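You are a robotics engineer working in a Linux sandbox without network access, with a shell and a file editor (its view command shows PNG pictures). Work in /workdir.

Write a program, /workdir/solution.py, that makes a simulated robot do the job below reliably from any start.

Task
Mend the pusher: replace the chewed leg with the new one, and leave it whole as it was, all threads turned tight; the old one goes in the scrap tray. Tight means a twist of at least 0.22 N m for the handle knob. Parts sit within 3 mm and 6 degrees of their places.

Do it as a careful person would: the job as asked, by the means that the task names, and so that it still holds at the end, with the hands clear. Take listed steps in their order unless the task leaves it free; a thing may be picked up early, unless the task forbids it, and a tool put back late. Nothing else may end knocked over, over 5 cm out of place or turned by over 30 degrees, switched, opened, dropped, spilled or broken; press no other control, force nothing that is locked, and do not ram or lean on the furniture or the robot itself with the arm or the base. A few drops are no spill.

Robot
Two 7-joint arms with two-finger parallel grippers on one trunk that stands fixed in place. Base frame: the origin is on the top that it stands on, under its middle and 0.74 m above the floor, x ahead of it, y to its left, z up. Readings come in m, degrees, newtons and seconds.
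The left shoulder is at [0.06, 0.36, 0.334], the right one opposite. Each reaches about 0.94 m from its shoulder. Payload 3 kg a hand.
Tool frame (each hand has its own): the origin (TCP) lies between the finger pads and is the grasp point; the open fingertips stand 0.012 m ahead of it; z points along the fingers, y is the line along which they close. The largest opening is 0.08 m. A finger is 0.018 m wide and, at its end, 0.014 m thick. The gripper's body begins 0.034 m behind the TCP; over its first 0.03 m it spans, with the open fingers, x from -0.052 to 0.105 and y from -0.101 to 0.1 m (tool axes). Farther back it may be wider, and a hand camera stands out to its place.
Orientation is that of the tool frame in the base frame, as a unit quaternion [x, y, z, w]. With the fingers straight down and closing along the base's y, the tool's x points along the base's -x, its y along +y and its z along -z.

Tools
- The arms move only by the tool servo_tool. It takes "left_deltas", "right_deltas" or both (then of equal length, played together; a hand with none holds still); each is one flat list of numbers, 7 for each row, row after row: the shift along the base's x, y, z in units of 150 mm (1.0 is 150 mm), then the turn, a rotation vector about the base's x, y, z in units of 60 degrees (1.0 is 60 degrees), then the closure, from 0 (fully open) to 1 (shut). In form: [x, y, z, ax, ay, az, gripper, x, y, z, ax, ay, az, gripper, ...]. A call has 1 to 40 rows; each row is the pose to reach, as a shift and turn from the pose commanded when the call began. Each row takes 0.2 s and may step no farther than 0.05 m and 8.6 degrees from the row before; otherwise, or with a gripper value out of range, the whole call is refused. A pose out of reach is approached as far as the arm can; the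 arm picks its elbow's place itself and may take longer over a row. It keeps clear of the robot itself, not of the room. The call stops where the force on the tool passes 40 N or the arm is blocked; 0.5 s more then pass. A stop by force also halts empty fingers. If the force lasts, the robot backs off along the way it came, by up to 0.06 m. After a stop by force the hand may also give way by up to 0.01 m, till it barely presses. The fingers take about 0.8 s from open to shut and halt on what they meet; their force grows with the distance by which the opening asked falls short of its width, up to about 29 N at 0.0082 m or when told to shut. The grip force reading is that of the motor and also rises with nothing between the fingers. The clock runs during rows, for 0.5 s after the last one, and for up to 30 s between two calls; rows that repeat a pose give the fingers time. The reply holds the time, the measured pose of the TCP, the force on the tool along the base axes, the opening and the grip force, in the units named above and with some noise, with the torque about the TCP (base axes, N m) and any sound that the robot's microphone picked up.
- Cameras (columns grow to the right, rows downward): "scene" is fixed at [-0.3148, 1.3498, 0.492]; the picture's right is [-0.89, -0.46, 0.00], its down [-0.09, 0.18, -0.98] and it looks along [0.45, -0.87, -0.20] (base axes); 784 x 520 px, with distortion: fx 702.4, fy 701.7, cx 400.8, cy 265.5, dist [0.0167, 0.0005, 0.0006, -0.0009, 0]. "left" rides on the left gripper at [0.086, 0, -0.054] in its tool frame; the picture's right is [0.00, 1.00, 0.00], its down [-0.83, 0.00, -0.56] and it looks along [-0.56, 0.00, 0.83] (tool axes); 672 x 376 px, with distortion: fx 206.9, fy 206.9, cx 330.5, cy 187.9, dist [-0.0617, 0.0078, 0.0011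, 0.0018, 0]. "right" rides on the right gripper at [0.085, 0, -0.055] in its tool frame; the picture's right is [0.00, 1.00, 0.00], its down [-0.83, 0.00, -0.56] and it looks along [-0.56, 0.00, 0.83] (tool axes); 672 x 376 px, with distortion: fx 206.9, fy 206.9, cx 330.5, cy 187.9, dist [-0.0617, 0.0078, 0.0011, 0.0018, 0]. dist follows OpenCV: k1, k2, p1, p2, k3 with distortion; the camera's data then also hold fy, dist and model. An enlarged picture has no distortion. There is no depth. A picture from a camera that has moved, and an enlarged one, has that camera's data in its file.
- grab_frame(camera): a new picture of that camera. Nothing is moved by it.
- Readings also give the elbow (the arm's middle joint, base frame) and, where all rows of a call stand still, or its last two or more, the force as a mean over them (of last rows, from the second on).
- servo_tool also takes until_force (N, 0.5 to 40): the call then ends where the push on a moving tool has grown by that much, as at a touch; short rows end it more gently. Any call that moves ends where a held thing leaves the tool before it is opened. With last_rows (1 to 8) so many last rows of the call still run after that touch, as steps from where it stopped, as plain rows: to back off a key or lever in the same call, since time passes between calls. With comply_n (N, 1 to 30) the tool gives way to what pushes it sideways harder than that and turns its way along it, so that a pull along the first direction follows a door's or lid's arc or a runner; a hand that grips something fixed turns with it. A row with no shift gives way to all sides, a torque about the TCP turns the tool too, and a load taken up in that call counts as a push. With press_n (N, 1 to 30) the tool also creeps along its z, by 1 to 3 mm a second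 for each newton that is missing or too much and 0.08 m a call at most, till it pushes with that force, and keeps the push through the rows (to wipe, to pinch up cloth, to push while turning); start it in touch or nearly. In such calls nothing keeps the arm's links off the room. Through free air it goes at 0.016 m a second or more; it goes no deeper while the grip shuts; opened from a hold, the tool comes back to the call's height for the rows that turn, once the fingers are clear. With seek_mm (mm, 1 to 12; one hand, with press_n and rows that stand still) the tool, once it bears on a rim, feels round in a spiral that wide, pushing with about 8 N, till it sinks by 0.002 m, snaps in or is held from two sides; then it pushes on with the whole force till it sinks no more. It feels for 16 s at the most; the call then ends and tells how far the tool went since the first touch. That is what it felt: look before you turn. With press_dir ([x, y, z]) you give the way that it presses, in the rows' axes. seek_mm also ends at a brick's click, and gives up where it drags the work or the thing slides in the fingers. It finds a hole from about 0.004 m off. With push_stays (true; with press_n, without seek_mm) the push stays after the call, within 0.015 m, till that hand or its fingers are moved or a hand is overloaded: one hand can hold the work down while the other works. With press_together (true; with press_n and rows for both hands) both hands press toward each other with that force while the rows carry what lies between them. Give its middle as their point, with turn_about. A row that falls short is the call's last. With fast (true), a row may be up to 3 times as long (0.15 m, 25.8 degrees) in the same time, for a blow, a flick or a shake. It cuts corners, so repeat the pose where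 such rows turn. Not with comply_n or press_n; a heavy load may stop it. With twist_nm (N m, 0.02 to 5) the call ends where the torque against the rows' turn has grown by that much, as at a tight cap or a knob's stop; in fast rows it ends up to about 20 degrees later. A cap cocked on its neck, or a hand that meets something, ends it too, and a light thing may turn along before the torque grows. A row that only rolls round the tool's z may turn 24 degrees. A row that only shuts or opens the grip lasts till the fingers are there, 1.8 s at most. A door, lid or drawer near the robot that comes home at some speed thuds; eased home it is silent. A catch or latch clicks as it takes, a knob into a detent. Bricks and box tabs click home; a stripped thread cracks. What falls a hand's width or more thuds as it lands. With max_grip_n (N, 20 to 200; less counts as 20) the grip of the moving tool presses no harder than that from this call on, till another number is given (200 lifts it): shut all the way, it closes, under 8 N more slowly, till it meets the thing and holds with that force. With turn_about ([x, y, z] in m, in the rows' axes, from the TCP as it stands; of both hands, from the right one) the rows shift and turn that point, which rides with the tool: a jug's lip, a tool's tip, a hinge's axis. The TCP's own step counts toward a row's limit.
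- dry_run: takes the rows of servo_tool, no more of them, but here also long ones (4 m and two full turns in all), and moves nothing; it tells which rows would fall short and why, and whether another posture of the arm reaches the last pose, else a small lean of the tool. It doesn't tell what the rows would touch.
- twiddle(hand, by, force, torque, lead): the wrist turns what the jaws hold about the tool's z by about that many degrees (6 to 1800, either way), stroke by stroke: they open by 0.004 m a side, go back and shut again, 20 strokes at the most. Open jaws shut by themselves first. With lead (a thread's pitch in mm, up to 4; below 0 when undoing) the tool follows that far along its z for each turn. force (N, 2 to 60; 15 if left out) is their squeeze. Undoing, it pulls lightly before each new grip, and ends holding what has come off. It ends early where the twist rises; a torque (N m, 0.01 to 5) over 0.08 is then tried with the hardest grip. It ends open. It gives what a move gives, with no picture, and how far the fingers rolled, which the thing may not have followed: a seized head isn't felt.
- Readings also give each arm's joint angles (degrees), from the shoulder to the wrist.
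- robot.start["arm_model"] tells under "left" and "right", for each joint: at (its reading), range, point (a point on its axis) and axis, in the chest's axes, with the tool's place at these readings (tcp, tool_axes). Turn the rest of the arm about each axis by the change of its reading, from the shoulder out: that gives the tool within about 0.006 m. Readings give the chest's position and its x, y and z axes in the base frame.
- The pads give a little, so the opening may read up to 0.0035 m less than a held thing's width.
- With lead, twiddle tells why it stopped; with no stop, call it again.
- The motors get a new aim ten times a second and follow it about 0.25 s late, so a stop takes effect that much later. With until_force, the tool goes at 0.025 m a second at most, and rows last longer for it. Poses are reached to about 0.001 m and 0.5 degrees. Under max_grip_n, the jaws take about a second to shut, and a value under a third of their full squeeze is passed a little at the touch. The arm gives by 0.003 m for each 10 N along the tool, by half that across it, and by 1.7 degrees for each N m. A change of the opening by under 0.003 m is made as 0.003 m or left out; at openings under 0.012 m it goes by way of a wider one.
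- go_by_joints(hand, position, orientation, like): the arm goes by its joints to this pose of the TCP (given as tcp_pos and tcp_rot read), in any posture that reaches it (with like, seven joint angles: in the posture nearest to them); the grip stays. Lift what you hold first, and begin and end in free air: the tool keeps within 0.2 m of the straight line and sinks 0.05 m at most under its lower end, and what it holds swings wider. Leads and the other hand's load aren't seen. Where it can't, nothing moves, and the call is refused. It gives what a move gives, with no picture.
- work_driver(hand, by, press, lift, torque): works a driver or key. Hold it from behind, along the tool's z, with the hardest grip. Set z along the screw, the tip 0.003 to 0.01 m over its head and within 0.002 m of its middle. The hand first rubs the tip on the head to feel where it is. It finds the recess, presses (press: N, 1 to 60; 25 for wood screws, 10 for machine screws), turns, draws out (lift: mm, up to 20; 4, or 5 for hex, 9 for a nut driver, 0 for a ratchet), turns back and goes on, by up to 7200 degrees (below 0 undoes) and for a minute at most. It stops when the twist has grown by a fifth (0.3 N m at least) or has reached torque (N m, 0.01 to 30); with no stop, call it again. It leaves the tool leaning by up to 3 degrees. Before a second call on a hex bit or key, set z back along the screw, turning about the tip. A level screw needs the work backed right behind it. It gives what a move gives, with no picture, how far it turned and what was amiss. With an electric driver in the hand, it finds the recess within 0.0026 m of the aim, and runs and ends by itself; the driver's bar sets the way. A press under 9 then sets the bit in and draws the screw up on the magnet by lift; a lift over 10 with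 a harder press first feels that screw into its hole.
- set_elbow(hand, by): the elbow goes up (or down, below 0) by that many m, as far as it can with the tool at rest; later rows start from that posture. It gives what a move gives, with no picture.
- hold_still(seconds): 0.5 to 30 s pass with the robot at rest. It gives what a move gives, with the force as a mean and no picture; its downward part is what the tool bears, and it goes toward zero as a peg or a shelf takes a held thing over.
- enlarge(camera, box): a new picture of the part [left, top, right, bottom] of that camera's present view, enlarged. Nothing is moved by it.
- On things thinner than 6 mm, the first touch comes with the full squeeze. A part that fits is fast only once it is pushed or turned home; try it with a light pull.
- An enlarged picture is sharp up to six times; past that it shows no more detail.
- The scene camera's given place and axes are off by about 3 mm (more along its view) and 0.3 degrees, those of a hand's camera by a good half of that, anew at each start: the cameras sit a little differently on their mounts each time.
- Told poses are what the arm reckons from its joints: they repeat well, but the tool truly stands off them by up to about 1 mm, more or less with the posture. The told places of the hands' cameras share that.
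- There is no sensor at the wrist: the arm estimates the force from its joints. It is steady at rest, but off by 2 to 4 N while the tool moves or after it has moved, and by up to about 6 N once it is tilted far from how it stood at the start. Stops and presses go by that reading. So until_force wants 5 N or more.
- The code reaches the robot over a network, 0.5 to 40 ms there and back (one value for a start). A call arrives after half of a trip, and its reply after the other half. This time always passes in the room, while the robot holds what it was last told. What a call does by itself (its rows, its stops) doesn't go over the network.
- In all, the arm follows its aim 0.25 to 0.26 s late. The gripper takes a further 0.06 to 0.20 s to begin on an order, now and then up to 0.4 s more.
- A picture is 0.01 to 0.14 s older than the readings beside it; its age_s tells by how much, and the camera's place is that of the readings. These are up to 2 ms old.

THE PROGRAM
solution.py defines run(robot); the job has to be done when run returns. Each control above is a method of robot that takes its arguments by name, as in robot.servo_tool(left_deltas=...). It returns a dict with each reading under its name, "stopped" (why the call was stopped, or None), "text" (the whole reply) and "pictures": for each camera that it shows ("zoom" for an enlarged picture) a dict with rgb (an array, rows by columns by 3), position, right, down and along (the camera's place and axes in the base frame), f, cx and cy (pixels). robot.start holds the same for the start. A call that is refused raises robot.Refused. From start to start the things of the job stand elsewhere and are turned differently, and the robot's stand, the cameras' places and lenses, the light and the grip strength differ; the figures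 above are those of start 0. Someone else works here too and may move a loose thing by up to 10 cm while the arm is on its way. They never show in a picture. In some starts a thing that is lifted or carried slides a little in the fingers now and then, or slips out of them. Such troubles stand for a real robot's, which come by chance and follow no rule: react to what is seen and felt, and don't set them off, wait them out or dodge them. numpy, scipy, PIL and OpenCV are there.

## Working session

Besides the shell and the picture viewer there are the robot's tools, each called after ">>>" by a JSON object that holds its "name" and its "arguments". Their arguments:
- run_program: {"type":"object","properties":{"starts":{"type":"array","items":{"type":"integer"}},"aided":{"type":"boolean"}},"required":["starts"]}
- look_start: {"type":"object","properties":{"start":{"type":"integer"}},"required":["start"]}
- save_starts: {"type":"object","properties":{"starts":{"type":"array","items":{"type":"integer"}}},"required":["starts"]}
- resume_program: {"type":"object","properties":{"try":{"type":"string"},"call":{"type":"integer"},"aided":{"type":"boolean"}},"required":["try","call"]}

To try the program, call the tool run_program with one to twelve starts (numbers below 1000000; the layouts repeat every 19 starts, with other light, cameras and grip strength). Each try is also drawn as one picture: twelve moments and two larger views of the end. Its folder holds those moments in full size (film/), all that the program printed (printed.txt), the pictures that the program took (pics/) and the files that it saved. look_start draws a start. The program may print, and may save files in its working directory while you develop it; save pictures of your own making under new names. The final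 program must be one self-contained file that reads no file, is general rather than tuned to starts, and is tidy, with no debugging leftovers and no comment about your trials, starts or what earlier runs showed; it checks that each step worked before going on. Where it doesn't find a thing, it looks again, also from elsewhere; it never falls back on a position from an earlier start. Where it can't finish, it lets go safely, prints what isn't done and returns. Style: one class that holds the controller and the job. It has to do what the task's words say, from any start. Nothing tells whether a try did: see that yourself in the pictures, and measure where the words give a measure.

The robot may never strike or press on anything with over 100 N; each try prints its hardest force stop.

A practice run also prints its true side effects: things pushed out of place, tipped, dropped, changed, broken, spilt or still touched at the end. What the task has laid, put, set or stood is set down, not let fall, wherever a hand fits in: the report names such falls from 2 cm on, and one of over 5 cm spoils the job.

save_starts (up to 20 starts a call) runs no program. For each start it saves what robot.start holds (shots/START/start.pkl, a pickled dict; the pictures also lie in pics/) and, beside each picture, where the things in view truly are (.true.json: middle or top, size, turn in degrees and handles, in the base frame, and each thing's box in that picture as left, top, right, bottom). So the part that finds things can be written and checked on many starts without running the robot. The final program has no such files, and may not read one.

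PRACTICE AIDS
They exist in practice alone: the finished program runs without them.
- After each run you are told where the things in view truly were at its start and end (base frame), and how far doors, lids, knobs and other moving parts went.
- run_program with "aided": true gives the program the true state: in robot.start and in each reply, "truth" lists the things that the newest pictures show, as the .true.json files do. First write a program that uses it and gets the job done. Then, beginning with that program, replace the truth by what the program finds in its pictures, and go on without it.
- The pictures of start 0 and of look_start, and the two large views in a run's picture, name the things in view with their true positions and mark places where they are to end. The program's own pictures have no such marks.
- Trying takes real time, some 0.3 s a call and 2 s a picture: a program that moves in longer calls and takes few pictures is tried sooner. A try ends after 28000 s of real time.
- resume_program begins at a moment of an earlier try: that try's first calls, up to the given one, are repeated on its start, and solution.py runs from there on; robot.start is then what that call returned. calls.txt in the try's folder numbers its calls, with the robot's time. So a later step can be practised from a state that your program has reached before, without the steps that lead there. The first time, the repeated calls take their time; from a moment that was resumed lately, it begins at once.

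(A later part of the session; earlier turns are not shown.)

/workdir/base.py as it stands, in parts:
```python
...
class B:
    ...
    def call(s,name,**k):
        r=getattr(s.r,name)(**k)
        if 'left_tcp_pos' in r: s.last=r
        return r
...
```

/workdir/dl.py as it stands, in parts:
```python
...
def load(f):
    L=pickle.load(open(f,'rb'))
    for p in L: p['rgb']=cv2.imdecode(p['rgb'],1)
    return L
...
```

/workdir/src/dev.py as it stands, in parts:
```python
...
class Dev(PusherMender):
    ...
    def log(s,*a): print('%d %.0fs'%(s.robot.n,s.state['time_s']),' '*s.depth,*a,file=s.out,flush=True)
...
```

```bash
cd /workdir; cat src/a_geom.py src/b_vision.py
```

```text
"""Mend the pusher: swap its chewed leg for the new one and screw it together again."""

from contextlib import suppress
from types import SimpleNamespace

import cv2
import numpy as np
from scipy import ndimage
from scipy.spatial import ConvexHull
from scipy.spatial.transform import Rotation

HANDS = ("left", "right")
OTHER = {"left": "right", "right": "left"}
SIDE = {"left": 1, "right": -1}
DOWN = np.diag([1.0, -1.0, -1.0, 1.0])  # turns an upright frame into a tool with its fingers down

# Colours, as bounds on log(red / green), log(green / blue), log(red) and the first less the
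# second, each against the table's; and how gently a colour's likeness fades at its bounds.
TABLE, ORANGE, LIGHT_WOOD, DARK_WOOD, BLACK, RED, GREY, BRASS = range(8)
COLOURS = np.array([
    [(-0.09, -0.12, -1.3, -9.00), (0.12, 0.16, 9.0, 0.07)],
    [(0.33, 0.22, -1.4, -9.00), (0.80, 9.00, 9.0, 9.00)],
    [(0.13, -0.06, -1.1, 0.00), (0.42, 0.36, 9.0, 9.00)],
    [(0.01, -0.22, -1.7, 0.07), (0.45, 0.22, 9.0, 9.00)],
    [(-9.00, -9.00, -9.0, -9.00), (0.08, 0.02, -0.6, 9.00)],
    [(0.42, -9.00, -9.0, -9.00), (9.00, 0.08, 9.0, 9.00)],
    [(-9.00, -9.00, -0.9, -9.00), (0.02, -0.10, 9.0, 9.00)],
    [(-0.14, 0.05, -0.9, -9.00), (0.25, 9.00, 9.0, 9.00)]], np.float32)
FADE = np.array([0.06, 0.1, 0.3, 0.06], np.float32)

# Maps of the table are indexed [x, y].
CELL = 0.005
MAP_X, MAP_Y = np.arange(-0.2, 0.85, CELL), np.arange(-0.8, 0.8, CELL)
GRID = np.stack(np.meshgrid(MAP_X, MAP_Y, [0.0], indexing="ij"), axis=-1)[:, :, 0]


def frame(x=0.0, y=0.0, z=0.0, yaw=0.0):
    """The 4 x 4 pose at (x, y, z), turned by yaw degrees about the vertical; or an array of them."""
    x, y, z, yaw = np.broadcast_arrays(x, y, z, np.radians(yaw))
    pose = np.zeros(x.shape + (4, 4)) + np.eye(4)
    pose[..., :3, 3] = np.stack([x, y, z], axis=-1)
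    pose[..., 0, 0] = pose[..., 1, 1] = np.cos(yaw)
    pose[..., 1, 0], pose[..., 0, 1] = np.sin(yaw), -np.sin(yaw)
    return pose


def nudge(step):
    """The pose that shifts by step[:3] and turns by the rotation vector step[3:]."""
    pose = np.eye(4)
    pose[:3, :3] = Rotation.from_rotvec(step[3:]).as_matrix()
    pose[:3, 3] = step[:3]
    return pose


def offset(origin, pose):
    """The step that leads from origin to pose, in the axes of origin."""
    between = np.linalg.inv(origin) @ pose
    return np.r_[between[:3, 3], Rotation.from_matrix(between[:3, :3]).as_rotvec()]


def carry(pose, points):
    return points @ pose[:3, :3].T + pose[:3, 3]


def heading(pose):
    return np.degrees(np.arctan2(pose[..., 1, 0], pose[..., 0, 0]))


def tilt(pose):
    return np.degrees(np.arccos(np.clip(pose[2, 2], -1, 1)))


def rolled(degrees):
    return nudge([0, 0, 0, np.radians(degrees), 0, 0])


def wrap(angle, low=-180.0):
    return (angle - low) % 360 + low


def solid(corners, colour):
    """A convex piece, from its corners in mm: its face planes, and spots along its edges."""
    corners = np.array(corners, float) / 1000
    hull = ConvexHull(corners)
    spots, ways = [], []
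    for face, neighbours in enumerate(hull.neighbors):
        for other in neighbours:
            if other > face and hull.equations[face, :3] @ hull.equations[other, :3] < 0.99999:
                a, b = corners[np.intersect1d(hull.simplices[face], hull.simplices[other])]
                length = np.linalg.norm(b - a)
                count = int(np.ceil(length / (0.004 if length > 0.05 else 0.0025)))
                spots += [a + (b - a) * (i + 0.5) / count for i in range(count)]
                ways += [(b - a) / length] * count
    return SimpleNamespace(corners=corners, planes=np.unique(hull.equations.round(7), axis=0),
                           spots=np.array(spots), ways=np.array(ways), colour=colour)


def prism(outline, bottom, top, colour):
    return solid([(x, y, z) for x, y in outline for z in (bottom, top)], colour)


def block(xs, ys, zs, colour):
    return prism([(x, y) for x in xs for y in ys], *zs, colour)


def circle(x, y, radius, sides=12):
    radius *= 2 / (1 + np.cos(np.pi / sides))
    return [(x + radius * np.cos(a), y + radius * np.sin(a))
            for a in np.arange(sides) * 2 * np.pi / sides]


def finger_shape(gap):
    """The hand in its tool frame, a little oversize, with the fingers this far apart."""
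    inner = 500 * gap - 2
    fingers = [solid([(x, side * (inner + y), z) for x in (-12, 12)
                      for y, z in ((0, 14), (18, 14), (18, -8), (0, -8))]
                     + [(x, side * (inner + y), -36) for x in (-14, 14) for y in (8, 34)], GREY)
               for side in (-1, 1)]
    return fingers + [block((-40, 24), (-105, 105), (-50, -31), GREY)]


# Each part stands on z = 0 of its own frame, with x along its length. Sizes are in mm.
LEG = ([block((-110, 110), (-6.5, 6.5), (2, 43), ORANGE),
        block((-105, 105), (-4, 4), (0, 2), BLACK)]
       + [prism([(x - 8, 6.4), (x + 8, 6.4), (x + 11, 16.3), (x - 11, 16.3)], 8, 28.1, ORANGE)
          for x in (-45, 45)])
SOLE = ([block((-120, 120), (-16, 16), (0, 28), TABLE)]
        + [solid([(*xy, z) for radius, z in ((3.8, 46), (3.8, 76), (2.8, 77))
                  for xy in circle(x, 0, radius)], GREY) for x in (-98, 98)])
RISER = [block((-119.8, 119.8), (-15, 15), (0, 26), DARK_WOOD)]
HANDLE = [block((-119.8, 119.8), (-15, 15), (0, 10), LIGHT_WOOD)] + [
    solid([(x, y, z) for x, z in outline for y in (-10.5, 10.5)], LIGHT_WOOD) for outline in (
        [(-50.5, 54), (-46, 68), (-34, 75.5), (34, 75.5), (46, 68), (50.5, 54)],
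        [(-54, 9), (-50.5, 55), (-35, 55), (-38, 9)],
        [(54, 9), (50.5, 55), (35, 55), (38, 9)],
        [(-50, 9), (-50, 21), (50, 21), (50, 9)])]
KNOB = [prism(circle(0, 0, 10.3), 0, 12, BLACK), prism(circle(0, 0, 6.1), 24.5, 25, BRASS)] + [
    prism([(r * np.cos(np.radians(lobe + a)), r * np.sin(np.radians(lobe + a)))
           for r, a in ((0, 0), (13.7, -36), (17, -8), (17.4, 0), (17, 8), (13.7, 36))],
          11, 24.3, BLACK) for lobe in range(0, 360, 72)]
TRAY = [block((-132, 132), (-40, 40), (0, 4), RED)] + [
    prism([(sx * x, sy * y) for x, y in outline for sx in xs for sy in ys], 0, 30, RED)
    for side in (-1, 1) for outline, xs, ys in (
        ([(132, 39.5), (128.5, 42.5)], (-1, 1), [side]),
        ([(135, 36), (133, 40.5), (132, 40.5)], [side], (-1, 1)))]

SHAPES = {"sole": SOLE, "good leg": LEG, "old leg": LEG, "new leg": LEG, "riser": RISER,
          "handle": HANDLE, "first knob": KNOB, "second knob": KNOB, "tray": TRAY}
# Where each part belongs, in the frame of the sole.
SEATS = {"sole": frame(), "good leg": frame(y=0.0225, yaw=180), "old leg": frame(y=-0.0225),
         "new leg": frame(y=-0.0225), "riser": frame(z=0.028), "handle": frame(z=0.054),
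         "first knob": frame(x=-0.098, z=0.064), "second knob": frame(x=0.098, z=0.064)}


def spots_on(shape):
    return np.vstack([piece.spots for piece in shape])


def within(shape, points, margin):
    return np.any([(points @ piece.planes[:, :3].T + piece.planes[:, 3]).max(axis=1) < margin
                   for piece in shape], axis=0)


def cast(scene, origins, rays):
    """For each ray: how far off it first meets a (shape, pose) of the scene, and what colour."""
    depth, colour = np.full(len(rays), np.inf), np.full(len(rays), TABLE)
    for shape, pose in scene:
        start, way = carry(np.linalg.inv(pose), origins), rays @ pose[:3, :3]
        for piece in shape:
            rate = way @ piece.planes[:, :3].T + 1e-12
            reach = -(start @ piece.planes[:, :3].T + piece.planes[:, 3]) / rate
            enter = np.where(rate < 0, reach, -np.inf).max(axis=1)
            leave = np.where(rate > 0, reach, np.inf).min(axis=1)
            first = (0 < enter) & (enter < leave) & (enter < depth)
            depth[first], colour[first] = enter[first], piece.colour
    return depth, colour


def project(view, points):
    """The pixels of points in a view; what lies behind or far beside it lands off the picture."""
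    seen = (points - view.camera[:3, 3]) @ view.camera[:3, :3]
    x, y = np.moveaxis(seen[..., :2] / np.maximum(seen[..., 2:], 1e-4), -1, 0).clip(-2.5, 2.5)
    k1, k2, p1, p2, k3 = view.distortion
    r = x * x + y * y
    gain = 1 + r * (k1 + r * (k2 + r * k3))
    bent = np.stack([x * gain + 2 * p1 * x * y + p2 * (r + 2 * x * x),
                     y * gain + 2 * p2 * x * y + p1 * (r + 2 * y * y)], axis=-1)
    return bent * view.focus + view.centre


def sample(image, pixels):
    """The image's values at a 2-d array of pixels; zero off the picture."""
    return cv2.remap(image, pixels.astype(np.float32), None, cv2.INTER_LINEAR)


def log_colour(rgb):
    red, green, blue = np.moveaxis(np.log(rgb + 8), -1, 0)
    return np.stack([red - green, green - blue, red, red - 2 * green + blue], axis=-1)


def likeness(view, rgb, colour):
    """How well, from 0 to 1, colours out of a view match a material."""
    shade = log_colour(rgb) - view.table
    inside = np.minimum(shade - COLOURS[colour, 0], COLOURS[colour, 1] - shade)
    return np.clip(0.5 + inside / FADE, 0, 1).min(axis=-1)


def make_view(picture, tool, gap, mount):
    """A hand camera's picture with its corrected pose, the table's colour and the hand masked."""
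    camera = np.eye(4)
    camera[:3] = np.transpose([picture[key] for key in ("right", "down", "along", "position")])
    rgb = cv2.GaussianBlur(picture["rgb"].astype(np.float32), (0, 0), 0.6)
    shade = log_colour(rgb[::2, ::2]).reshape(-1, 4)
    table = np.array([0.19, 0.28, 5.0, -0.09])
    for spread in ((0.13, 0.14, 0.8, 0.12), (0.05, 0.07, 0.8, 0.06)):
        near = (abs(shade - table) < spread).all(axis=1)
        table = np.median(shade[near], axis=0) if near.any() else table
    view = SimpleNamespace(camera=camera @ mount, rgb=rgb, table=table,
                           distortion=picture.get("dist", np.zeros(5)),
                           focus=np.array([picture["f"], picture.get("fy", picture["f"])]),
                           centre=np.array([picture["cx"], picture["cy"]]),
                           clear=np.ones(rgb.shape[:2], np.float32))
    return masked(view, [(finger_shape(gap), tool)])


def masked(view, scene, margin=0):
    """The view without what the scene covers in it, and so many pixels around that."""
    clear = np.ones_like(view.clear)
    for shape, pose in scene:
        for piece in shape:
            outline = project(view, carry(pose, np.vstack([piece.corners, piece.spots])))
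            cv2.fillConvexPoly(clear, cv2.convexHull(outline.round().astype(np.int32)), 0)
    clear = view.clear * cv2.erode(clear, np.ones((2 * margin + 1,) * 2))
    return SimpleNamespace(**{**vars(view), "clear": clear})


def evidence(views, points, colour):
    """For each view and each point of a grid: its likeness to a material, and if it is seen."""
    pixels = [project(view, points) for view in views]
    return (np.array([likeness(view, sample(view.rgb, at), colour)
                      for view, at in zip(views, pixels)]),
            np.array([sample(view.clear, at) > 0.99 for view, at in zip(views, pixels)]))


def unlike_table(views, points):
    """Where no view that sees a point of a grid shows plain table there, free of any edge."""
    match, seen = evidence(views, points, TABLE)
    contrast = [sample(cv2.morphologyEx(np.log(view.rgb[..., 1] + 8), cv2.MORPH_GRADIENT,
                                        np.ones((3, 3))), project(view, points)) for view in views]
    return seen.any(axis=0) & ~((match * seen > 0.5) & (np.array(contrast) < 0.12)).any(axis=0)


def top_view(scene, xs, ys):
    """The height and the colour of a scene seen from straight above, indexed [x, y]."""
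    above = np.stack(np.meshgrid(xs, ys, [1.0], indexing="ij"), axis=-1).reshape(-1, 3)
    depth, colour = cast(scene, above, np.tile([0.0, 0.0, -1.0], (len(above), 1)))
    return np.maximum(1 - depth, 0).reshape(len(xs), -1), colour.reshape(len(xs), -1)


def search(views, scene, low, high, yaws, count):
    """The likeliest places of a scene on the table between two corners, by its top faces."""
    cell = 0.003
    span = cell * np.arange(-52, 53)
    height, colour = top_view(scene, span, span)
    level = np.round(height / 0.012)
    xs, ys = (np.arange(a - 0.15, b + 0.15, cell) for a, b in zip(low, high))
    layers = []
    for tint, step in sorted(set(zip(colour[height > 0], level[height > 0]))):
        face = (colour == tint) & (level == step)
        if tint != TABLE and face.sum() > 60:
            rim = ndimage.binary_dilation(face, iterations=4) & (colour != tint)
            grid = np.stack(np.meshgrid(xs, ys, [height[face].mean()], indexing="ij"), axis=-1)
            match, seen = evidence(views, grid[:, :, 0], tint)
            agreed = ((match * seen).sum(axis=0) / np.maximum(seen.sum(axis=0), 1)) ** 2
            layers.append((np.float32(face / face.sum() - rim / rim.sum()), np.float32(agreed)))
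    scores = np.zeros((len(yaws), len(xs), len(ys)), np.float32)
    for score, yaw in zip(scores, yaws):
        turn = cv2.getRotationMatrix2D((52, 52), yaw, 1)
        for stencil, match in layers:
            score += cv2.filter2D(match, -1, cv2.warpAffine(stencil, turn, stencil.shape))
    scores = scores[:, 50:-50, 50:-50]
    places = []
    for _ in range(count):
        k, i, j = np.unravel_index(scores.argmax(), scores.shape)
        places.append(frame(xs[50 + i], ys[50 + j], 0, yaws[k]))
        scores[:, max(i - 6, 0):i + 7, max(j - 6, 0):j + 7] = -1
    return places


def search_fallen(views, shape, others, ceiling):
    """Likely poses of a shape that lies anyhow under a height map: its colour fills it in all views."""
    colour, rng = shape[0].colour, np.random.default_rng(0)
    grid = np.stack(np.meshgrid(MAP_X, MAP_Y, np.arange(0.0025, 0.15, CELL), indexing="ij"), axis=-1)
    free = grid[..., 2] < ceiling[..., None]
    points = grid[free]
    match, seen = (a.reshape(len(views), -1)[:, :len(points)] for a in evidence(
        views, np.resize(points, (len(points) // 1000 + 1, 1000, 3)), colour))
    likely = (match * seen > 0.5).any(axis=0)
    for shown, view in zip(seen, views):
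        eye = view.camera[:3, 3]
        depth, tint = cast(others, eye, points[likely] - eye)
        shown[likely] &= (depth > 1) & (tint != colour)
    filled = np.zeros(free.shape)
    filled[free] = 1e-9 + likely * ((match * seen).sum(axis=0) / (seen.sum(axis=0) + 0.3)) ** 3

    spots = spots_on(shape)
    probes = rng.uniform(spots.min(axis=0) - 0.012, spots.max(axis=0) + 0.012, (4000, 3))
    probes = np.vstack([probes[within(shape, probes, 0)][:100],
                        probes[within(shape, probes, 0.012) & ~within(shape, probes, 0.005)][:100]])
    middle = probes[:100].mean(axis=0)

    def poses(trials):
        result = frame(*trials[:, :3].T)
        result[:, :3, :3] = Rotation.from_euler("xyz", trials[:, 3:], degrees=True).as_matrix()
        return result @ frame(*-middle)

    def score(trials):
        placed = poses(trials)
        cells = np.round((probes @ np.swapaxes(placed[:, :3, :3], 1, 2) + placed[:, None, :3, 3]
                          - grid[0, 0, 0]) / CELL).astype(int)
        value = filled.flat[np.ravel_multi_index(np.moveaxis(cells, -1, 0), free.shape, "clip")]
        value[cells[..., 2] < 0] = 0
        return value[:, :100].mean(axis=1) - 0.6 * value[:, 100:].mean(axis=1)

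    found = []
    for roll in range(-180, 180, 45):
        for yaw in (0, 180):
            seeds = rng.choice(points, 1000, p=filled[free] / filled.sum())
            trials = np.c_[seeds, rng.uniform((roll - 22, -15, yaw - 90), (roll + 22, 15, yaw + 90),
                                              (1000, 3))]
            for spread in np.geomspace(1, 0.1, 16):
                best = trials[np.argsort(-score(trials))[:int(4 + 50 * spread)]]
                trials = np.vstack([best, best[rng.integers(len(best), size=250)] + spread
                                    * rng.normal(0, (0.012, 0.012, 0.008, 10, 5, 10), (250, 6))])
            found.append(poses(best[:1])[0])
    return found


def model_edges(view, moving, others):
    """Spots on the moving shapes' edges where the view should show a change of colour."""
    pieces = [(piece, pose) for shape, pose in moving for piece in shape]
    spots = np.vstack([carry(pose, piece.spots) for piece, pose in pieces])
    ways = np.vstack([piece.ways @ pose[:3, :3].T for piece, pose in pieces])
    own = np.concatenate([np.full(len(piece.spots), piece.colour) for piece, _ in pieces])
    eye = view.camera[:3, 3]
    rays = spots - eye
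    across = np.cross(rays, ways)
    distance = np.linalg.norm(rays, axis=1)
    keep = ((sample(view.clear, project(view, spots)[None])[0] > 0.99)
            & (np.linalg.norm(across, axis=1) > 0.3 * distance))
    keep[keep] = cast(moving + others, eye, rays[keep])[0] > 1 - 0.0007 / distance[keep]
    spots, ways, own, rays, across = (a[keep] for a in (spots, ways, own, rays, across))
    across *= (distance[keep] / view.focus[0] / np.linalg.norm(across, axis=1))[:, None]
    far_a, a, b, far_b = (cast(moving + others, eye, rays + side * across)[1]
                          for side in (-1.8, -0.4, 0.4, 1.8))
    keep = (a != b) & (a == far_a) & (b == far_b) & ((a == own) | (b == own))
    return spots[keep], ways[keep], across[keep], a[keep], b[keep]


def measure_edges(view, moving, others, reach):
    """Seek each model edge in the picture, up to reach pixels across it.

    Gives the spots, the pixels that each moves across its edge per metre, the pixels by which
    the picture's edge lies off, and how clear that edge is, from 0 to 1.
    """
    spots, ways, across, before, after = model_edges(view, moving, others)
    if not len(spots):
        return np.zeros((0, 3)), np.zeros((0, 3)), np.zeros(0), np.zeros(0)
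    pixels = project(view, spots)
    slope = np.stack([(project(view, spots + 1e-5 * axis) - pixels) / 1e-5
                      for axis in np.eye(3)], axis=-1)
    normal = np.einsum("nij,nj->ni", slope, ways)[:, ::-1] * [1, -1]
    normal /= np.linalg.norm(normal, axis=1, keepdims=True)
    normal *= np.sign(np.einsum("ni,nij,nj->n", normal, slope, across))[:, None]
    steps = np.arange(-reach - 3, reach + 3.1, 0.5)
    line = pixels[:, None] + steps[:, None] * normal[:, None]
    rgb = sample(view.rgb, line)
    lean = likeness(view, rgb, after[:, None]) - likeness(view, rgb, before[:, None])
    jump = ndimage.correlate1d(lean, np.array([-1, -1, -1, -1, 0, 1, 1, 1, 1]) / 8, axis=1)
    change = np.linalg.norm(ndimage.correlate1d(np.log(rgb + 8), [-1, 0, 0, 0, 1], axis=1), axis=2)
    hidden = ndimage.minimum_filter1d(sample(view.clear, line), 7, axis=1) < 0.99
    merit = (jump + 0.5 * np.minimum(change, 0.5) - 0.2 * abs(steps) / reach - 9 * hidden)[:, 6:-6]
    rows, best = np.arange(len(spots))[:, None], merit.argmax(axis=1) + 6
    around = rgb[rows, best[:, None] + np.arange(-4, 5)]
    contrast = around[:, -1] - around[:, 0]
    share = (np.einsum("nkc,nc->nk", around - around[:, :1], contrast)
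             / ((contrast ** 2).sum(axis=1, keepdims=True) + 1e-3))
    miss = steps[best] + 2.25 - 0.5 * share.clip(0, 1).sum(axis=1)
    strength = np.clip(2.5 * jump[rows[:, 0], best], 0, 1)
    shown = ~hidden[:, len(steps) // 2]
    pull = np.einsum("ni,nij->nj", normal, slope)
    return spots[shown], pull[shown], miss[shown], strength[shown]


def motion_rows(spots, pull, pose):
    """How the spots move across their edges for a step in the axes of pose."""
    return np.hstack([pull @ pose[:3, :3], np.cross(spots - pose[:3, 3], pull) @ pose[:3, :3]])


def fit(views, scene, others, pose, slack, reaches, mount_slack=(1e-9,) * 6):
    """Move a scene from pose, as far as the slack of each axis allows, onto its pictured edges.

    Gives the pose, the share of edges found in the worst seen direction, and the correction
    of the camera's mount.
    """
    spread = np.r_[slack, mount_slack]
    step = np.zeros(12)
    for reach in reaches:
        here, mount = pose @ nudge(step[:6]), nudge(step[6:])
        moving = [(shape, here @ seat) for shape, seat in scene]
        rows, misses, strengths = [], [], []
        for view in views:
            view = SimpleNamespace(**{**vars(view), "camera": view.camera @ mount})
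            spots, pull, miss, strength = measure_edges(view, moving, others, reach)
            rows.append(np.hstack([motion_rows(spots, pull, here),
                                   -motion_rows(spots, pull, view.camera)]) * spread)
            misses.append(miss)
            strengths.append(strength)
        rows, miss, strength = np.vstack(rows), np.concatenate(misses), np.concatenate(strengths)
        change = np.zeros(12)
        for scale in np.geomspace(reach, max(0.5, reach / 6), 6):
            weight = 0.5 * strength / (1 + ((miss - rows @ change) / scale) ** 2)
            change = np.linalg.solve((rows.T * weight) @ rows + np.eye(12),
                                     (rows.T * weight) @ miss - step / spread)
        step += change * spread
    found = (strength > 0.5) & (abs(miss - rows @ change) < 1.2)
    telling = (rows[:, :2] / spread[:2]) ** 2
    telling /= telling.sum(axis=1, keepdims=True) + 1e-9
    support = ((found @ telling ** 2) / ((telling ** 2).sum(axis=0) + 1)).min()
    return pose @ nudge(step[:6]), support, nudge(step[6:])
```

```bash
cd /workdir; cat src/dev.py; cat tmp/e13.py; cat rl.sh lg.sh mv.sh; cat ed.py; cat shot.py; cat fake.py; cat drops.py
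```

```text
# ======== development harness (not part of the final program) ========
import pickle, traceback, time, functools
np.set_printoptions(precision=4, suppress=True, linewidth=200)
TN={"sole":"pusher sole","good leg":"leg","new leg":"leg","old leg":"chewed leg","riser":"riser","handle":"pusher handle","first knob":"handle knob","second knob":"handle knob","tray":"scrap tray"}
TC={"sole":(0,0,0.0385),"good leg":(0,0.005,0.0215),"new leg":(0,0.005,0.0215),"old leg":(0,0.005,0.0215),"riser":(0,0,0.013),"handle":(0,0,0.038),"first knob":(0,0,0.0125),"second knob":(0,0,0.0125),"tray":(0,0,0.015)}
STOP=False
class Spy:
    def __init__(s,robot,log): s._r=robot; s._log=log; s.n=0; s.start=robot.start; s.Refused=robot.Refused; s.truth=None; s.pic=None
    def __getattr__(s,name):
        f=getattr(s._r,name)
        def g(**k):
            s.n+=1
            try: r=f(**k)
            except s._r.Refused as e: s._log('REFUSED',name,e); raise
            if name=='dry_run':
                if 'fall short' in r['text']: s._log('dry:',r['text'][r['text'].find('(row'):][:150])
            elif name in('grab_frame','enlarge'): s.truth=r.get('truth'); s.pic=r['pictures']
            elif r.get('stopped'):
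                h='left' if 'left_deltas' in k else 'right'
                s._log('stop:',r['stopped'][:70],np.array(r[h+'_tcp_pos']),'F',r[h+'_contact_force'],'Tz',r[h+'_ft_torque'][2])
            return r
        return g
class Dev(PusherMender):
    def __init__(s,robot):
        s.out=open('log.txt','w'); s.mv=open('moves.txt','w'); s.depth=0; s.shots=[]
        super().__init__(Spy(robot,s.log))
    def log(s,*a): print('%d %.0fs'%(s.robot.n,s.state['time_s']),' '*s.depth,*a,file=s.out,flush=True)
    def err(s,name,pose):
        T=[t for t in (s.robot.truth or []) if t['name']==TN[name]]
        if not T: return ''
        c=carry(pose,np.array(TC[name])); t=min(T,key=lambda t:np.linalg.norm(t['centre']-c))
        e=(c-t['centre'])@pose[:3,:3]*1000; m=72 if name in KNOBS else 180
        return 'err %.1f %.1f %.1f %.1f tilt %s'%(*e,(heading(pose)-t['yaw']+m/2)%m-m/2,t.get('tilt'))
    def look(s):
        v=super().look(); p=dict(s.robot.pic[s.hand]); p['rgb']=cv2.imencode('.png',np.ascontiguousarray(p['rgb']))[1]
        p.update(call=s.robot.n,hand=s.hand,tool=s.tool(s.hand),gap=s.reading('finger_gap'),mount=s.mount[s.hand],truth=s.robot.truth,poses={n:s.pose(n) for n in s.holder},holder=dict(s.holder),fits=[])
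        s.shots.append(p); return v
    def best_fit(s,views,name,guesses,slack,reaches):
        pose,sup=super().best_fit(views,name,guesses,slack,reaches); o=offset(s.pose(name),pose)
        if slack is FALLEN: return pose,sup
        s.log('fit %s/%s n%d sup %.2f d %.1f %.1f %.1f | %.1f %.1f %.1f'%(name,s.holder[name],len(guesses),sup,*o[:3]*1000,*np.degrees(o[3:])),s.err(name,pose))
        s.shots[-1]['fits'].append((name,pose,sup,slack,s.pose(name),{n:s.pose(n) for n in s.holder},s.group(name)))
        return pose,sup
    def servo(s,poses,openings=None,**o):
        a=s.aim[s.hand]; t0=s.state['time_s']
        try: return super().servo(poses,openings,**o)
        finally:
            t=s.tool(s.hand); e=offset(poses[-1],t); g=poses[-1]
            print('%d %.0fs %s n%d %.1fs'%(s.robot.n,s.state['time_s'],s.hand[0],len(poses),s.state['time_s']-t0),'to',g[:3,3],'%.1f'%heading(g),'err',np.round(e[:3]*1000,1),np.round(np.degrees(e[3:]),1),'gap',s.reading('finger_gap'),'F',s.reading('contact_force'),'Tz',s.reading('ft_torque')[2],'q',np.round(s.reading('joint angles')).astype(int),o,s.state['stopped'] or '',file=s.mv,flush=True)
            if np.linalg.norm(e[:3])>0.004 and not o: print(s.state['text'][:600],file=s.mv,flush=True)
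    def stroke(s,knob,facing,sense):
        u=s.unwound[knob]; r=super().stroke(knob,facing,sense)
        p=s.shots[-1]; f=p['fits'][-1]; o=offset(f[5]['sole']@SEATS[knob],f[1])
        s.log('< stroke %s u %.0f rise %.1f (%.1f) yaw %.1f turned %.0f %s gap %s'%(knob,u,o[2]*1000,u/288,np.degrees(o[5])%72,s.unwound[knob]-u,r,s.reading('finger_gap')))
        return r
    def locate(s,views,name,radius):
        ok=super().locate(views,name,radius); p=s.pose(name); s.shots[-1]['located']=(name,p,ok)
        s.log('located',name,ok,'at',np.round(1000*carry(np.linalg.inv(s.pose('sole'))@p,np.array(TC[name]))),'yaw %.0f tilt %.0f'%(wrap(heading(p)-heading(s.pose('sole'))),tilt(p)),s.err(name,p)); return ok
    def recover(s):
        if STOP: raise ValueError('stop at first setback')
        super().recover()
    def save(s,tag):
        pickle.dump({k:getattr(s,k) for k in ('aim','opening','mount','parked','hand','holder','local','bare','clutter','unwound','taken','width','lost','home')},open('state_%d.pkl'%s.robot.n,'wb'))
def traced(name,args=True,res=False,q=False):
    f=getattr(Dev,name)
    @functools.wraps(f)
    def g(s,*a,**k):
        txt=' '.join(x for x in a if isinstance(x,str))
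        if args: s.log('>',name,txt,s.hand[0])
        s.depth+=1
        try: r=f(s,*a,**k)
        except RuntimeError as e:
            if s.depth==1: s.log('SETBACK',e)
            raise
        finally: s.depth-=1
        if res: s.log('<',name,txt,('%s cost %.1f goal %s %.0f'%(s.hand,r.cost,r.goal[:2,3].round(3),heading(r.goal)) if hasattr(r,'cost') else np.round(np.array(r,float),4) if r is not None else None),*(['gap',s.reading('finger_gap'),s.reading('grip_force'),'z',s.tool(s.hand)[2,3],'q',np.round(s.reading('joint angles')).astype(int)] if q else []))
        return r
    setattr(Dev,name,g)
for n in ('survey','calibrate','unscrew','tighten','take_off','hunt','scrap','assemble','make_room','put_back','retrieve','drag','hand_over','take_fallen','overview','peek','unload','recover','insert','pick','set_down'): traced(n)
for n in ('choose','scars','settled','locate','reach_knob'): traced(n,False,True)
for n in ('lower','firm_turn','close_in'): traced(n,False,True,True)
MENDER=Dev
def run(robot):
    m=MENDER(robot); t=time.process_time()
    try: m.mend()
    except Exception: m.log(traceback.format_exc()); print('FAILED',traceback.format_exc()[-300:])
    m.log('end cpu %.0f'%(time.process_time()-t)); m.save('end')
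    pickle.dump(m.shots,open('log.pkl','wb'))

class Exp(Dev):
    P=0.6; plan=None; rng=None; done=()
    def take(s,name,local):
        super().take(name,local); s.plan=None
        if s.rng is None: s.rng=np.random.default_rng(int(abs(s.pose('sole')[0,3])*1e6))
        key=(name,s.task[:3])
        if key not in s.done and name!='sole':
            s.done+=(key,)
            if s.rng.random()<s.P*(0.5 if name in KNOBS else 1): s.plan=[int(s.rng.choice([0,1,1,1,1,2])),s.rng.random()]
    def attempt(s,task,*a): s.task=task; return super().attempt(task,*a)
    def servo(s,poses,openings=None,**o):
        if s.plan and s.held() and not o and len(poses)>1:
            s.plan[0]-=1
            if s.plan[0]<0:
                name=s.held(); k=len(poses)-1 if len(poses)<8 and poses[-1][2,3]>poses[0][2,3] else int(s.plan[1]**1.5*len(poses)); s.plan=None
                P=poses[:k+1]; nx=[p for p in poses[k+1:k+3] if p[2,3]>P[-1][2,3]-0.001]; P=P+nx+[(P+nx)[-1]]*2
                w=s.width; s.width=0
                Dev.servo(s,P,[0]*k+[w+0.008]*(len(P)-k)); s.width=w
                s.log('DROP',name,'z %.0f'%((P[k]@s.local[name])[2,3]*1000))
                return Dev.servo(s,P[-1:],[0])
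        return Dev.servo(s,poses,openings,**o)
MENDER=Exp
#!/bin/bash
# rl.sh run from to : recovery-level trace
./lg.sh $1 ${2:-0} ${3:-99999} | grep -v "stroke\|fit \|< locate\|> hunt\|firm_turn\|> recover\|scars\|> peek\|> set_down\|> unload\|> retrieve\|> take_fallen\|touch \[" | sed 's/  */ /g; s/ q \[.*//; s/ z \(0\.[0-9][0-9][0-9]\)[0-9]*/ z\1/' | cut -c1-${W:-130}
#!/bin/bash
# lg.sh run from to : trace lines of calls from..to
grep -v "^ \|^Trace\|^$" /workdir/runs/$1/log.txt | awk -v a=${2:-0} -v b=${3:-99999} '$1>=a && $1<=b' | sed 's/ tilt 0$//; s/stopped in row \([0-9]*\) ([a-z]* hand): /r\1 /; s/the force on the tool changed by as[ a-z]*/touch /' | cut -c1-${W:-150}
#!/bin/bash
grep "^[0-9]* [0-9]*s [lr] " /workdir/runs/$1/moves.txt | awk -v a=${2:-0} -v b=${3:-99999} '$1>=a && $1<=b' | sed 's/stopped in row \([0-9]*\) ([a-z]* hand): /r\1 /; s/the force on the tool changed by as[ a-z]*/touch /; s/  */ /g' | cut -c1-${W:-230}
def sub(s,a,b):
    assert s.count(a)==1,(s.count(a),a); return s.replace(a,b)
def cut(s,a,b,new):
    assert s.count(a)==1,(s.count(a),a)
    i=s.index(a); j=s.index(b,i); return s[:i]+new+s[j:]
# shot.py run call[:fitindex] ... -> tmp/s.png  (overlay of fits; call:r = raw)
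from vl import *
run=sys.argv[1]; L={p['call']:p for p in load('runs/%s/log.pkl'%run)}
ims=[]
for a in sys.argv[2:]:
    c,_,k=a.partition(':'); p=L[int(c)]; v=V(p,p['mount'])
    if k=='r' or not p['fits']: im=cv2.resize(p['rgb'][...,::-1],None,fx=2,fy=2,interpolation=cv2.INTER_CUBIC); t=''
    else:
        name,pose,sup,slack,before,poses,group=p['fits'][int(k or 0)]
        mov=[(SHAPES[n],pose@np.linalg.inv(before)@poses[n]) for n in group]; oth=[(SHAPES[n],poses[n]) for n in poses if n not in group]
        im=overlay(v,mov,oth); t='%s %.2f'%(name,sup)
    im=np.ascontiguousarray(im[:,W0:W1]) if (W0:=int(os.environ.get('X0',270)))is not None and (W1:=int(os.environ.get('X1',1070))) else im
    cv2.putText(im,a+' '+t,(5,20),0,0.6,(255,255,0),2); ims.append(im)
n=int(os.environ.get('C',2))
while len(ims)%n and len(ims)>n: ims.append(ims[0]*0)
im=np.vstack([np.hstack(ims[i:i+n]) for i in range(0,len(ims),n)]); s=float(os.environ.get('S',1))
cv2.imwrite('tmp/s.png',cv2.resize(im,None,fx=s,fy=s,interpolation=cv2.INTER_AREA))
# offline mender with a saved state
import os; os.environ['OMP_NUM_THREADS']='1'; os.environ['OPENBLAS_NUM_THREADS']='1'
import pickle,glob,time,sys
exec(open('/workdir/src/a_geom.py').read()+open('/workdir/src/b_vision.py').read()+open('/workdir/src/c_job.py').read())
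np.set_printoptions(precision=3,suppress=True,linewidth=200)
def mender(run):
    m=PusherMender(SimpleNamespace(start=pickle.load(open('shots/0/start.pkl','rb'))))
    m.__dict__.update(pickle.load(open(sorted(glob.glob('runs/%s/state_*.pkl'%run))[-1],'rb'))); return m
def draw(m,paths,load=None,grip=None,k=4):
    h=m.heights(m.group(load) if load else ()); im=cv2.applyColorMap(np.uint8(np.clip(h/0.13,0,1)*255),cv2.COLORMAP_BONE); im[(h==0)&m.bare]=(40,60,40)
    im=cv2.resize(im,None,fx=k,fy=k,interpolation=cv2.INTER_NEAREST)
    P=lambda p:(int(((p[1]-MAP_Y[0])/CELL+.5)*k),int(((p[0]-MAP_X[0])/CELL+.5)*k))
    for poses in paths:
        for p in poses:
            cv2.circle(im,P(p[:3,3]),2,(0,255,255),-1)
            if load:
                q=p@np.linalg.inv(grip); c=int(np.clip(q[2,3]/0.1,0,1)*255)
                cv2.line(im,*[P(x) for x in carry(q,np.array([(-.11,0,0),(.11,0,0)]))],(255-c,80,c),1)
    return im[::-1,::-1][20*k:-10*k,50*k:-60*k]
from fake import *
def views_of(shots):
    V=[]
    for p in shots:
        q=dict(p); q['rgb']=cv2.imdecode(p['rgb'],1); V.append(make_view(q,p['tool'],p['gap'],p['mount']))
    return V
def cases(pre='034'):
    for r in sorted(glob.glob('runs/%s_*'%pre)):
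        S=[s for s in pickle.load(open(r+'/log.pkl','rb')) if 'drop' in s]
        for i in range(0,len(S),3): yield r[5:],S[i:i+3]
if __name__=='__main__':
    T=[]
    for r,S in cases():
        if (r[9:],S[0]['drop']) in [('13','old leg'),('13','handle'),('17','handle'),('5','handle'),('2','new leg'),('6','first knob'),('11','first knob'),('5','second knob')]:
            T.append(cv2.imdecode(S[1]['rgb'],1)[:,100:570,::-1])
    cv2.imwrite('tmp/s.png',np.vstack([np.hstack(T[:4]),np.hstack(T[4:8])]))
```

```bash
cd /workdir; grep -n "DROP" runs/035_start5/log.txt | head; n=$(grep "DROP old leg" runs/035_start5/log.txt | cut -d' ' -f1); ./rl.sh 035_start5 $n 99999 | head -50
```

```text
168:250 406s    DROP second knob z 92
231:337 518s     DROP old leg z 80
337 518s DROP old leg z 80
338 520s SETBACK the old leg slipped out of the fingers
350 535s located old leg False at [17. 44. 22.] yaw -1 tilt 0 err -3.6 -57.2 9.5 21.1 tilt 90
350 535s > overview r
363 554s located old leg True at [ 21. 101. 24.] yaw -22 tilt 140 err -1.1 -7.1 -8.6 0.0 tilt 90
372 572s located old leg False at [ 21. 101. 24.] yaw -22 tilt 140 err -1.1 -7.1 -8.6 0.0 tilt 90
372 572s > overview r
385 592s located old leg True at [ 25. 109. 25.] yaw 158 tilt 146 err 0.6 14.5 -5.3 0.2 tilt 90
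385 592s SETBACK the old leg is nowhere to be seen
397 622s located old leg False at [ 25. 108. 25.] yaw 159 tilt 146 err 0.6 14.5 -5.3 0.2 tilt 90
397 622s > overview l
410 643s located old leg True at [ 22. 103. 21.] yaw -21 tilt 77 err -2.1 8.5 -1.2 0.2 tilt 90
419 662s located old leg False at [ 22. 103. 20.] yaw -22 tilt 77 err -2.1 8.5 -1.2 0.2 tilt 90
419 662s > overview l
432 682s located old leg True at [ 23. 109. 25.] yaw 158 tilt 144 err 3.3 14.8 -5.1 -0.2 tilt 90
432 682s SETBACK the old leg is nowhere to be seen
442 702s located old leg True at [22. 99. 12.] yaw -22 tilt 94 err -1.2 -0.0 -0.7 0.0 tilt 90
442 702s < settled old leg 0.0
448 719s < close_in old leg None gap 0.0426 32.1 z0.021
450 720s < choose old leg left cost 1.4 goal [ 0.3 -0.08] 142
454 728s < lower 0.0011 gap 0.0426 31.9 z0.021
465 739s located old leg False at [206. 134. 12.] yaw -97 tilt 94 err -2.0 0.4 -0.7 0.1 tilt 90
465 739s > overview l
478 758s located old leg False at [206. 134. 12.] yaw -97 tilt 94 err -2.0 0.4 -0.7 0.1 tilt 90
487 776s located old leg True at [205. 134. 25.] yaw 84 tilt 110 err 1.6 12.1 -6.1 0.3 tilt 90
487 776s < settled old leg 0.0
493 789s < close_in old leg None gap 0.0426 31.9 z0.024
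494 791s > hand_over old leg l
510 830s < choose old leg left cost 1.0 goal [ 0.3 -0.1] -45
513 836s < lower 0.0068 gap 0.0426 31.8 z0.023
524 851s located old leg False at [224. 142. 18.] yaw 76 tilt 110 err 0.1 5.5 -2.7 1.2 tilt 90
524 851s > overview l
537 870s located old leg False at [224. 142. 18.] yaw 76 tilt 110 err 0.1 5.5 -2.7 1.2 tilt 90
546 888s located old leg False at [223. 142. 18.] yaw 77 tilt 110 err 0.1 5.5 -2.7 1.2 tilt 90
546 888s > overview l
559 907s located old leg False at [223. 142. 18.] yaw 77 tilt 110 err 0.1 5.5 -2.7 1.2 tilt 90
559 907s SETBACK the old leg is nowhere to be seen
569 926s located old leg False at [223. 142. 18.] yaw 77 tilt 110 err 0.1 5.5 -2.7 1.2 tilt 90
569 926s > overview l
582 946s located old leg False at [223. 142. 18.] yaw 77 tilt 110 err 0.1 5.5 -2.7 1.2 tilt 90
591 964s located old leg False at [224. 142. 18.] yaw 77 tilt 110 err 0.1 5.5 -2.7 1.2 tilt 90
591 964s > overview l
604 984s located old leg False at [224. 142. 18.] yaw 77 tilt 110 err 0.1 5.5 -2.7 1.2 tilt 90
604 984s SETBACK the old leg is nowhere to be seen
616 1016s located old leg False at [223. 143. 19.] yaw 76 tilt 110 err 0.1 5.5 -2.7 1.2 tilt 90
616 1016s > overview r
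629 1037s located old leg False at [223. 143. 19.] yaw 76 tilt 110 err 0.1 5.5 -2.7 1.2 tilt 90
638 1055s located old leg False at [223. 143. 19.] yaw 76 tilt 110 err 0.1 5.5 -2.7 1.2 tilt 90
638 1055s > overview r
651 1074s located old leg True at [222. 143. 21.] yaw 76 tilt 89 err 0.1 8.2 -0.9 0.5 tilt 90
```

```bash
cd /workdir; n=$(grep "DROP old leg" runs/035_start2/log.txt | cut -d' ' -f1); ./rl.sh 035_start2 $n 99999 | head -70
```

```text
365 558s DROP old leg z 79
366 559s SETBACK the old leg slipped out of the fingers
378 573s located old leg True at [329. -86. 22.] yaw -59 tilt 0 err -0.1 -0.4 -0.8 -0.2
378 573s < settled old leg 0.0
378 573s > drag old leg r
394 603s located old leg True at [ 359. -100. 21.] yaw -57 tilt 0 err 0.5 -0.8 -0.8 -0.3
394 603s < settled old leg 0.0
394 603s > drag old leg r
410 634s located old leg True at [322. -79. 22.] yaw 122 tilt 2 err 0.3 11.5 -1.0 0.5
410 634s < settled old leg 0.0
410 634s > drag old leg r
416 646s stop: r3 the force on the tool passed its limit [ 0.4642 -0.1929 0.0555] F [0.5, 0.8, 0.7] Tz 0.03
426 662s located old leg True at [332. -72. 22.] yaw -58 tilt 0 err -0.0 -0.9 -0.3 0.2
426 662s < settled old leg 0.0
426 662s > drag old leg r
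442 694s located old leg True at [ 352. -106. 31.] yaw -56 tilt 13 err -1.2 2.0 7.9 1.8
442 694s < settled old leg 0.0
448 709s < close_in old leg None gap 0.0126 42.7 z0.043
450 712s < choose old leg right cost 3.9 goal [ 0.24 -0.04] -28
453 717s < lower 0.0353 gap 0.0126 42.6 z0.067
467 742s located old leg True at [ 52. -68. 40.] yaw 2 tilt 12 err 0.4 0.1 -0.0 -0.3 tilt 12
467 742s < settled old leg 0.0
474 757s < close_in old leg None gap 0.0128 42.7 z0.046
476 760s < choose old leg left cost 1.4 goal [ 0.22 -0.04] -29
479 764s < lower 0.0135 gap 0.0128 42.9 z0.045
490 780s located old leg True at [ 37. -71. 37.] yaw 2 tilt 9 err 0.5 -0.2 -0.8 -0.3 tilt 8
490 780s < settled old leg 0.0
496 799s < close_in old leg None gap 0.0128 43.1 z0.048
498 802s < choose old leg left cost 1.2 goal [ 0.22 -0.04] -29
501 805s < lower 0.0282 gap 0.0128 42.6 z0.059
503 807s SETBACK the old leg can't be stood up
515 820s located old leg True at [ 36. -67. 37.] yaw -1 tilt 12 err 0.6 0.7 0.1 0.3 tilt 11
515 820s < settled old leg 0.0
521 838s < close_in old leg None gap 0.0128 42.9 z0.050
523 841s < choose old leg left cost 1.7 goal [ 0.22 -0.04] -17
526 844s < lower 0.0288 gap 0.0128 42.9 z0.060
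537 856s located old leg True at [ 35. -72. 38.] yaw 12 tilt 11 err 0.1 0.1 -0.0 0.0 tilt 10
537 856s < settled old leg 0.0
543 874s < close_in old leg None gap 0.0128 43.0 z0.050
545 877s < choose old leg left cost 1.6 goal [ 0.22 -0.04] -19
548 880s < lower 0.0284 gap 0.0128 43.2 z0.060
559 892s located old leg True at [ 36. -72. 38.] yaw 10 tilt 11 err -0.1 0.3 0.3 0.5 tilt 10
559 892s < settled old leg 0.0
566 912s < close_in old leg None gap 0.0128 42.6 z0.051
568 915s < choose old leg left cost 1.6 goal [ 0.22 -0.04] -21
571 918s < lower 0.0299 gap 0.0128 43.3 z0.061
582 930s located old leg True at [ 34. -71. 38.] yaw 10 tilt 11 err 0.2 -0.1 -0.2 -0.3 tilt 10
582 930s < settled old leg 0.0
589 949s < close_in old leg None gap 0.0128 42.9 z0.050
591 952s < choose old leg left cost 1.5 goal [ 0.22 -0.04] -22
594 955s < lower 0.0272 gap 0.0128 43.4 z0.059
605 967s located old leg True at [ 35. -73. 38.] yaw 8 tilt 11 err 0.3 0.8 1.0 0.1 tilt 10
605 967s < settled old leg 0.0
612 987s < close_in old leg None gap 0.0128 42.7 z0.050
614 990s < choose old leg left cost 1.5 goal [ 0.22 -0.04] -23
617 993s < lower 0.0303 gap 0.0128 43.0 z0.062
628 1004s located old leg True at [ 34. -71. 38.] yaw 6 tilt 11 err 0.3 0.5 0.2 -0.3 tilt 11
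628 1004s < settled old leg 0.0
635 1023s < close_in old leg None gap 0.0128 42.9 z0.050
637 1026s < choose old leg left cost 1.2 goal [ 0.22 -0.04] -25
640 1029s < lower 0.0292 gap 0.0128 42.6 z0.061
651 1041s located old leg True at [ 34. -70. 38.] yaw 3 tilt 11 err 0.6 0.6 0.1 0.1 tilt 11
651 1041s < settled old leg 0.0
658 1060s < close_in old leg None gap 0.0128 43.1 z0.049
660 1063s < choose old leg left cost 1.2 goal [ 0.22 -0.04] -28
663 1066s < lower 0.0277 gap 0.0128 42.7 z0.059
665 1068s SETBACK the old leg can't be stood up
678 1094s located old leg True at [ 36. -73. 37.] yaw 0 tilt 11 err -0.7 -0.4 -0.9 0.2 tilt 11
678 1094s < settled old leg 0.0
685 1112s < close_in old leg None gap 0.0229 43.5 z0.050
```

```bash
cd /workdir; cat > t15.py <<'EOF'
# t15.py RUN call... -> tmp/s.png: raw pictures of the last look at/before each call (all three views with :3)
from drops import *
run=sys.argv[1]; L=pickle.load(open('runs/%s/log.pkl'%run,'rb')); T=[]
for a in sys.argv[2:]:
    c,_,k=a.partition(':'); i=max(i for i,p in enumerate(L) if p['call']<=int(c))
    for p in L[i-int(k or 1)+1:i+1]:
        im=np.ascontiguousarray(cv2.imdecode(p['rgb'],1)[:,76:596,::-1]); cv2.putText(im,str(p['call']),(5,20),0,0.6,(255,255,0),2); T.append(im)
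while len(T)%3 and len(T)>3: T.append(T[0]*0)
cv2.imwrite('tmp/s.png',np.vstack([np.hstack(T[i:i+3]) for i in range(0,len(T),3)]))
EOF
python t15.py 035_start2 378:3 && cp tmp/s.png tmp/s1.png; python t15.py 035_start5 350:3 524:3; python -c "
import cv2,numpy as np
cv2.imwrite('tmp/s.png',np.vstack([cv2.imread('tmp/s1.png'),cv2.imread('tmp/s.png')]))"
```

```text
(no output)
```

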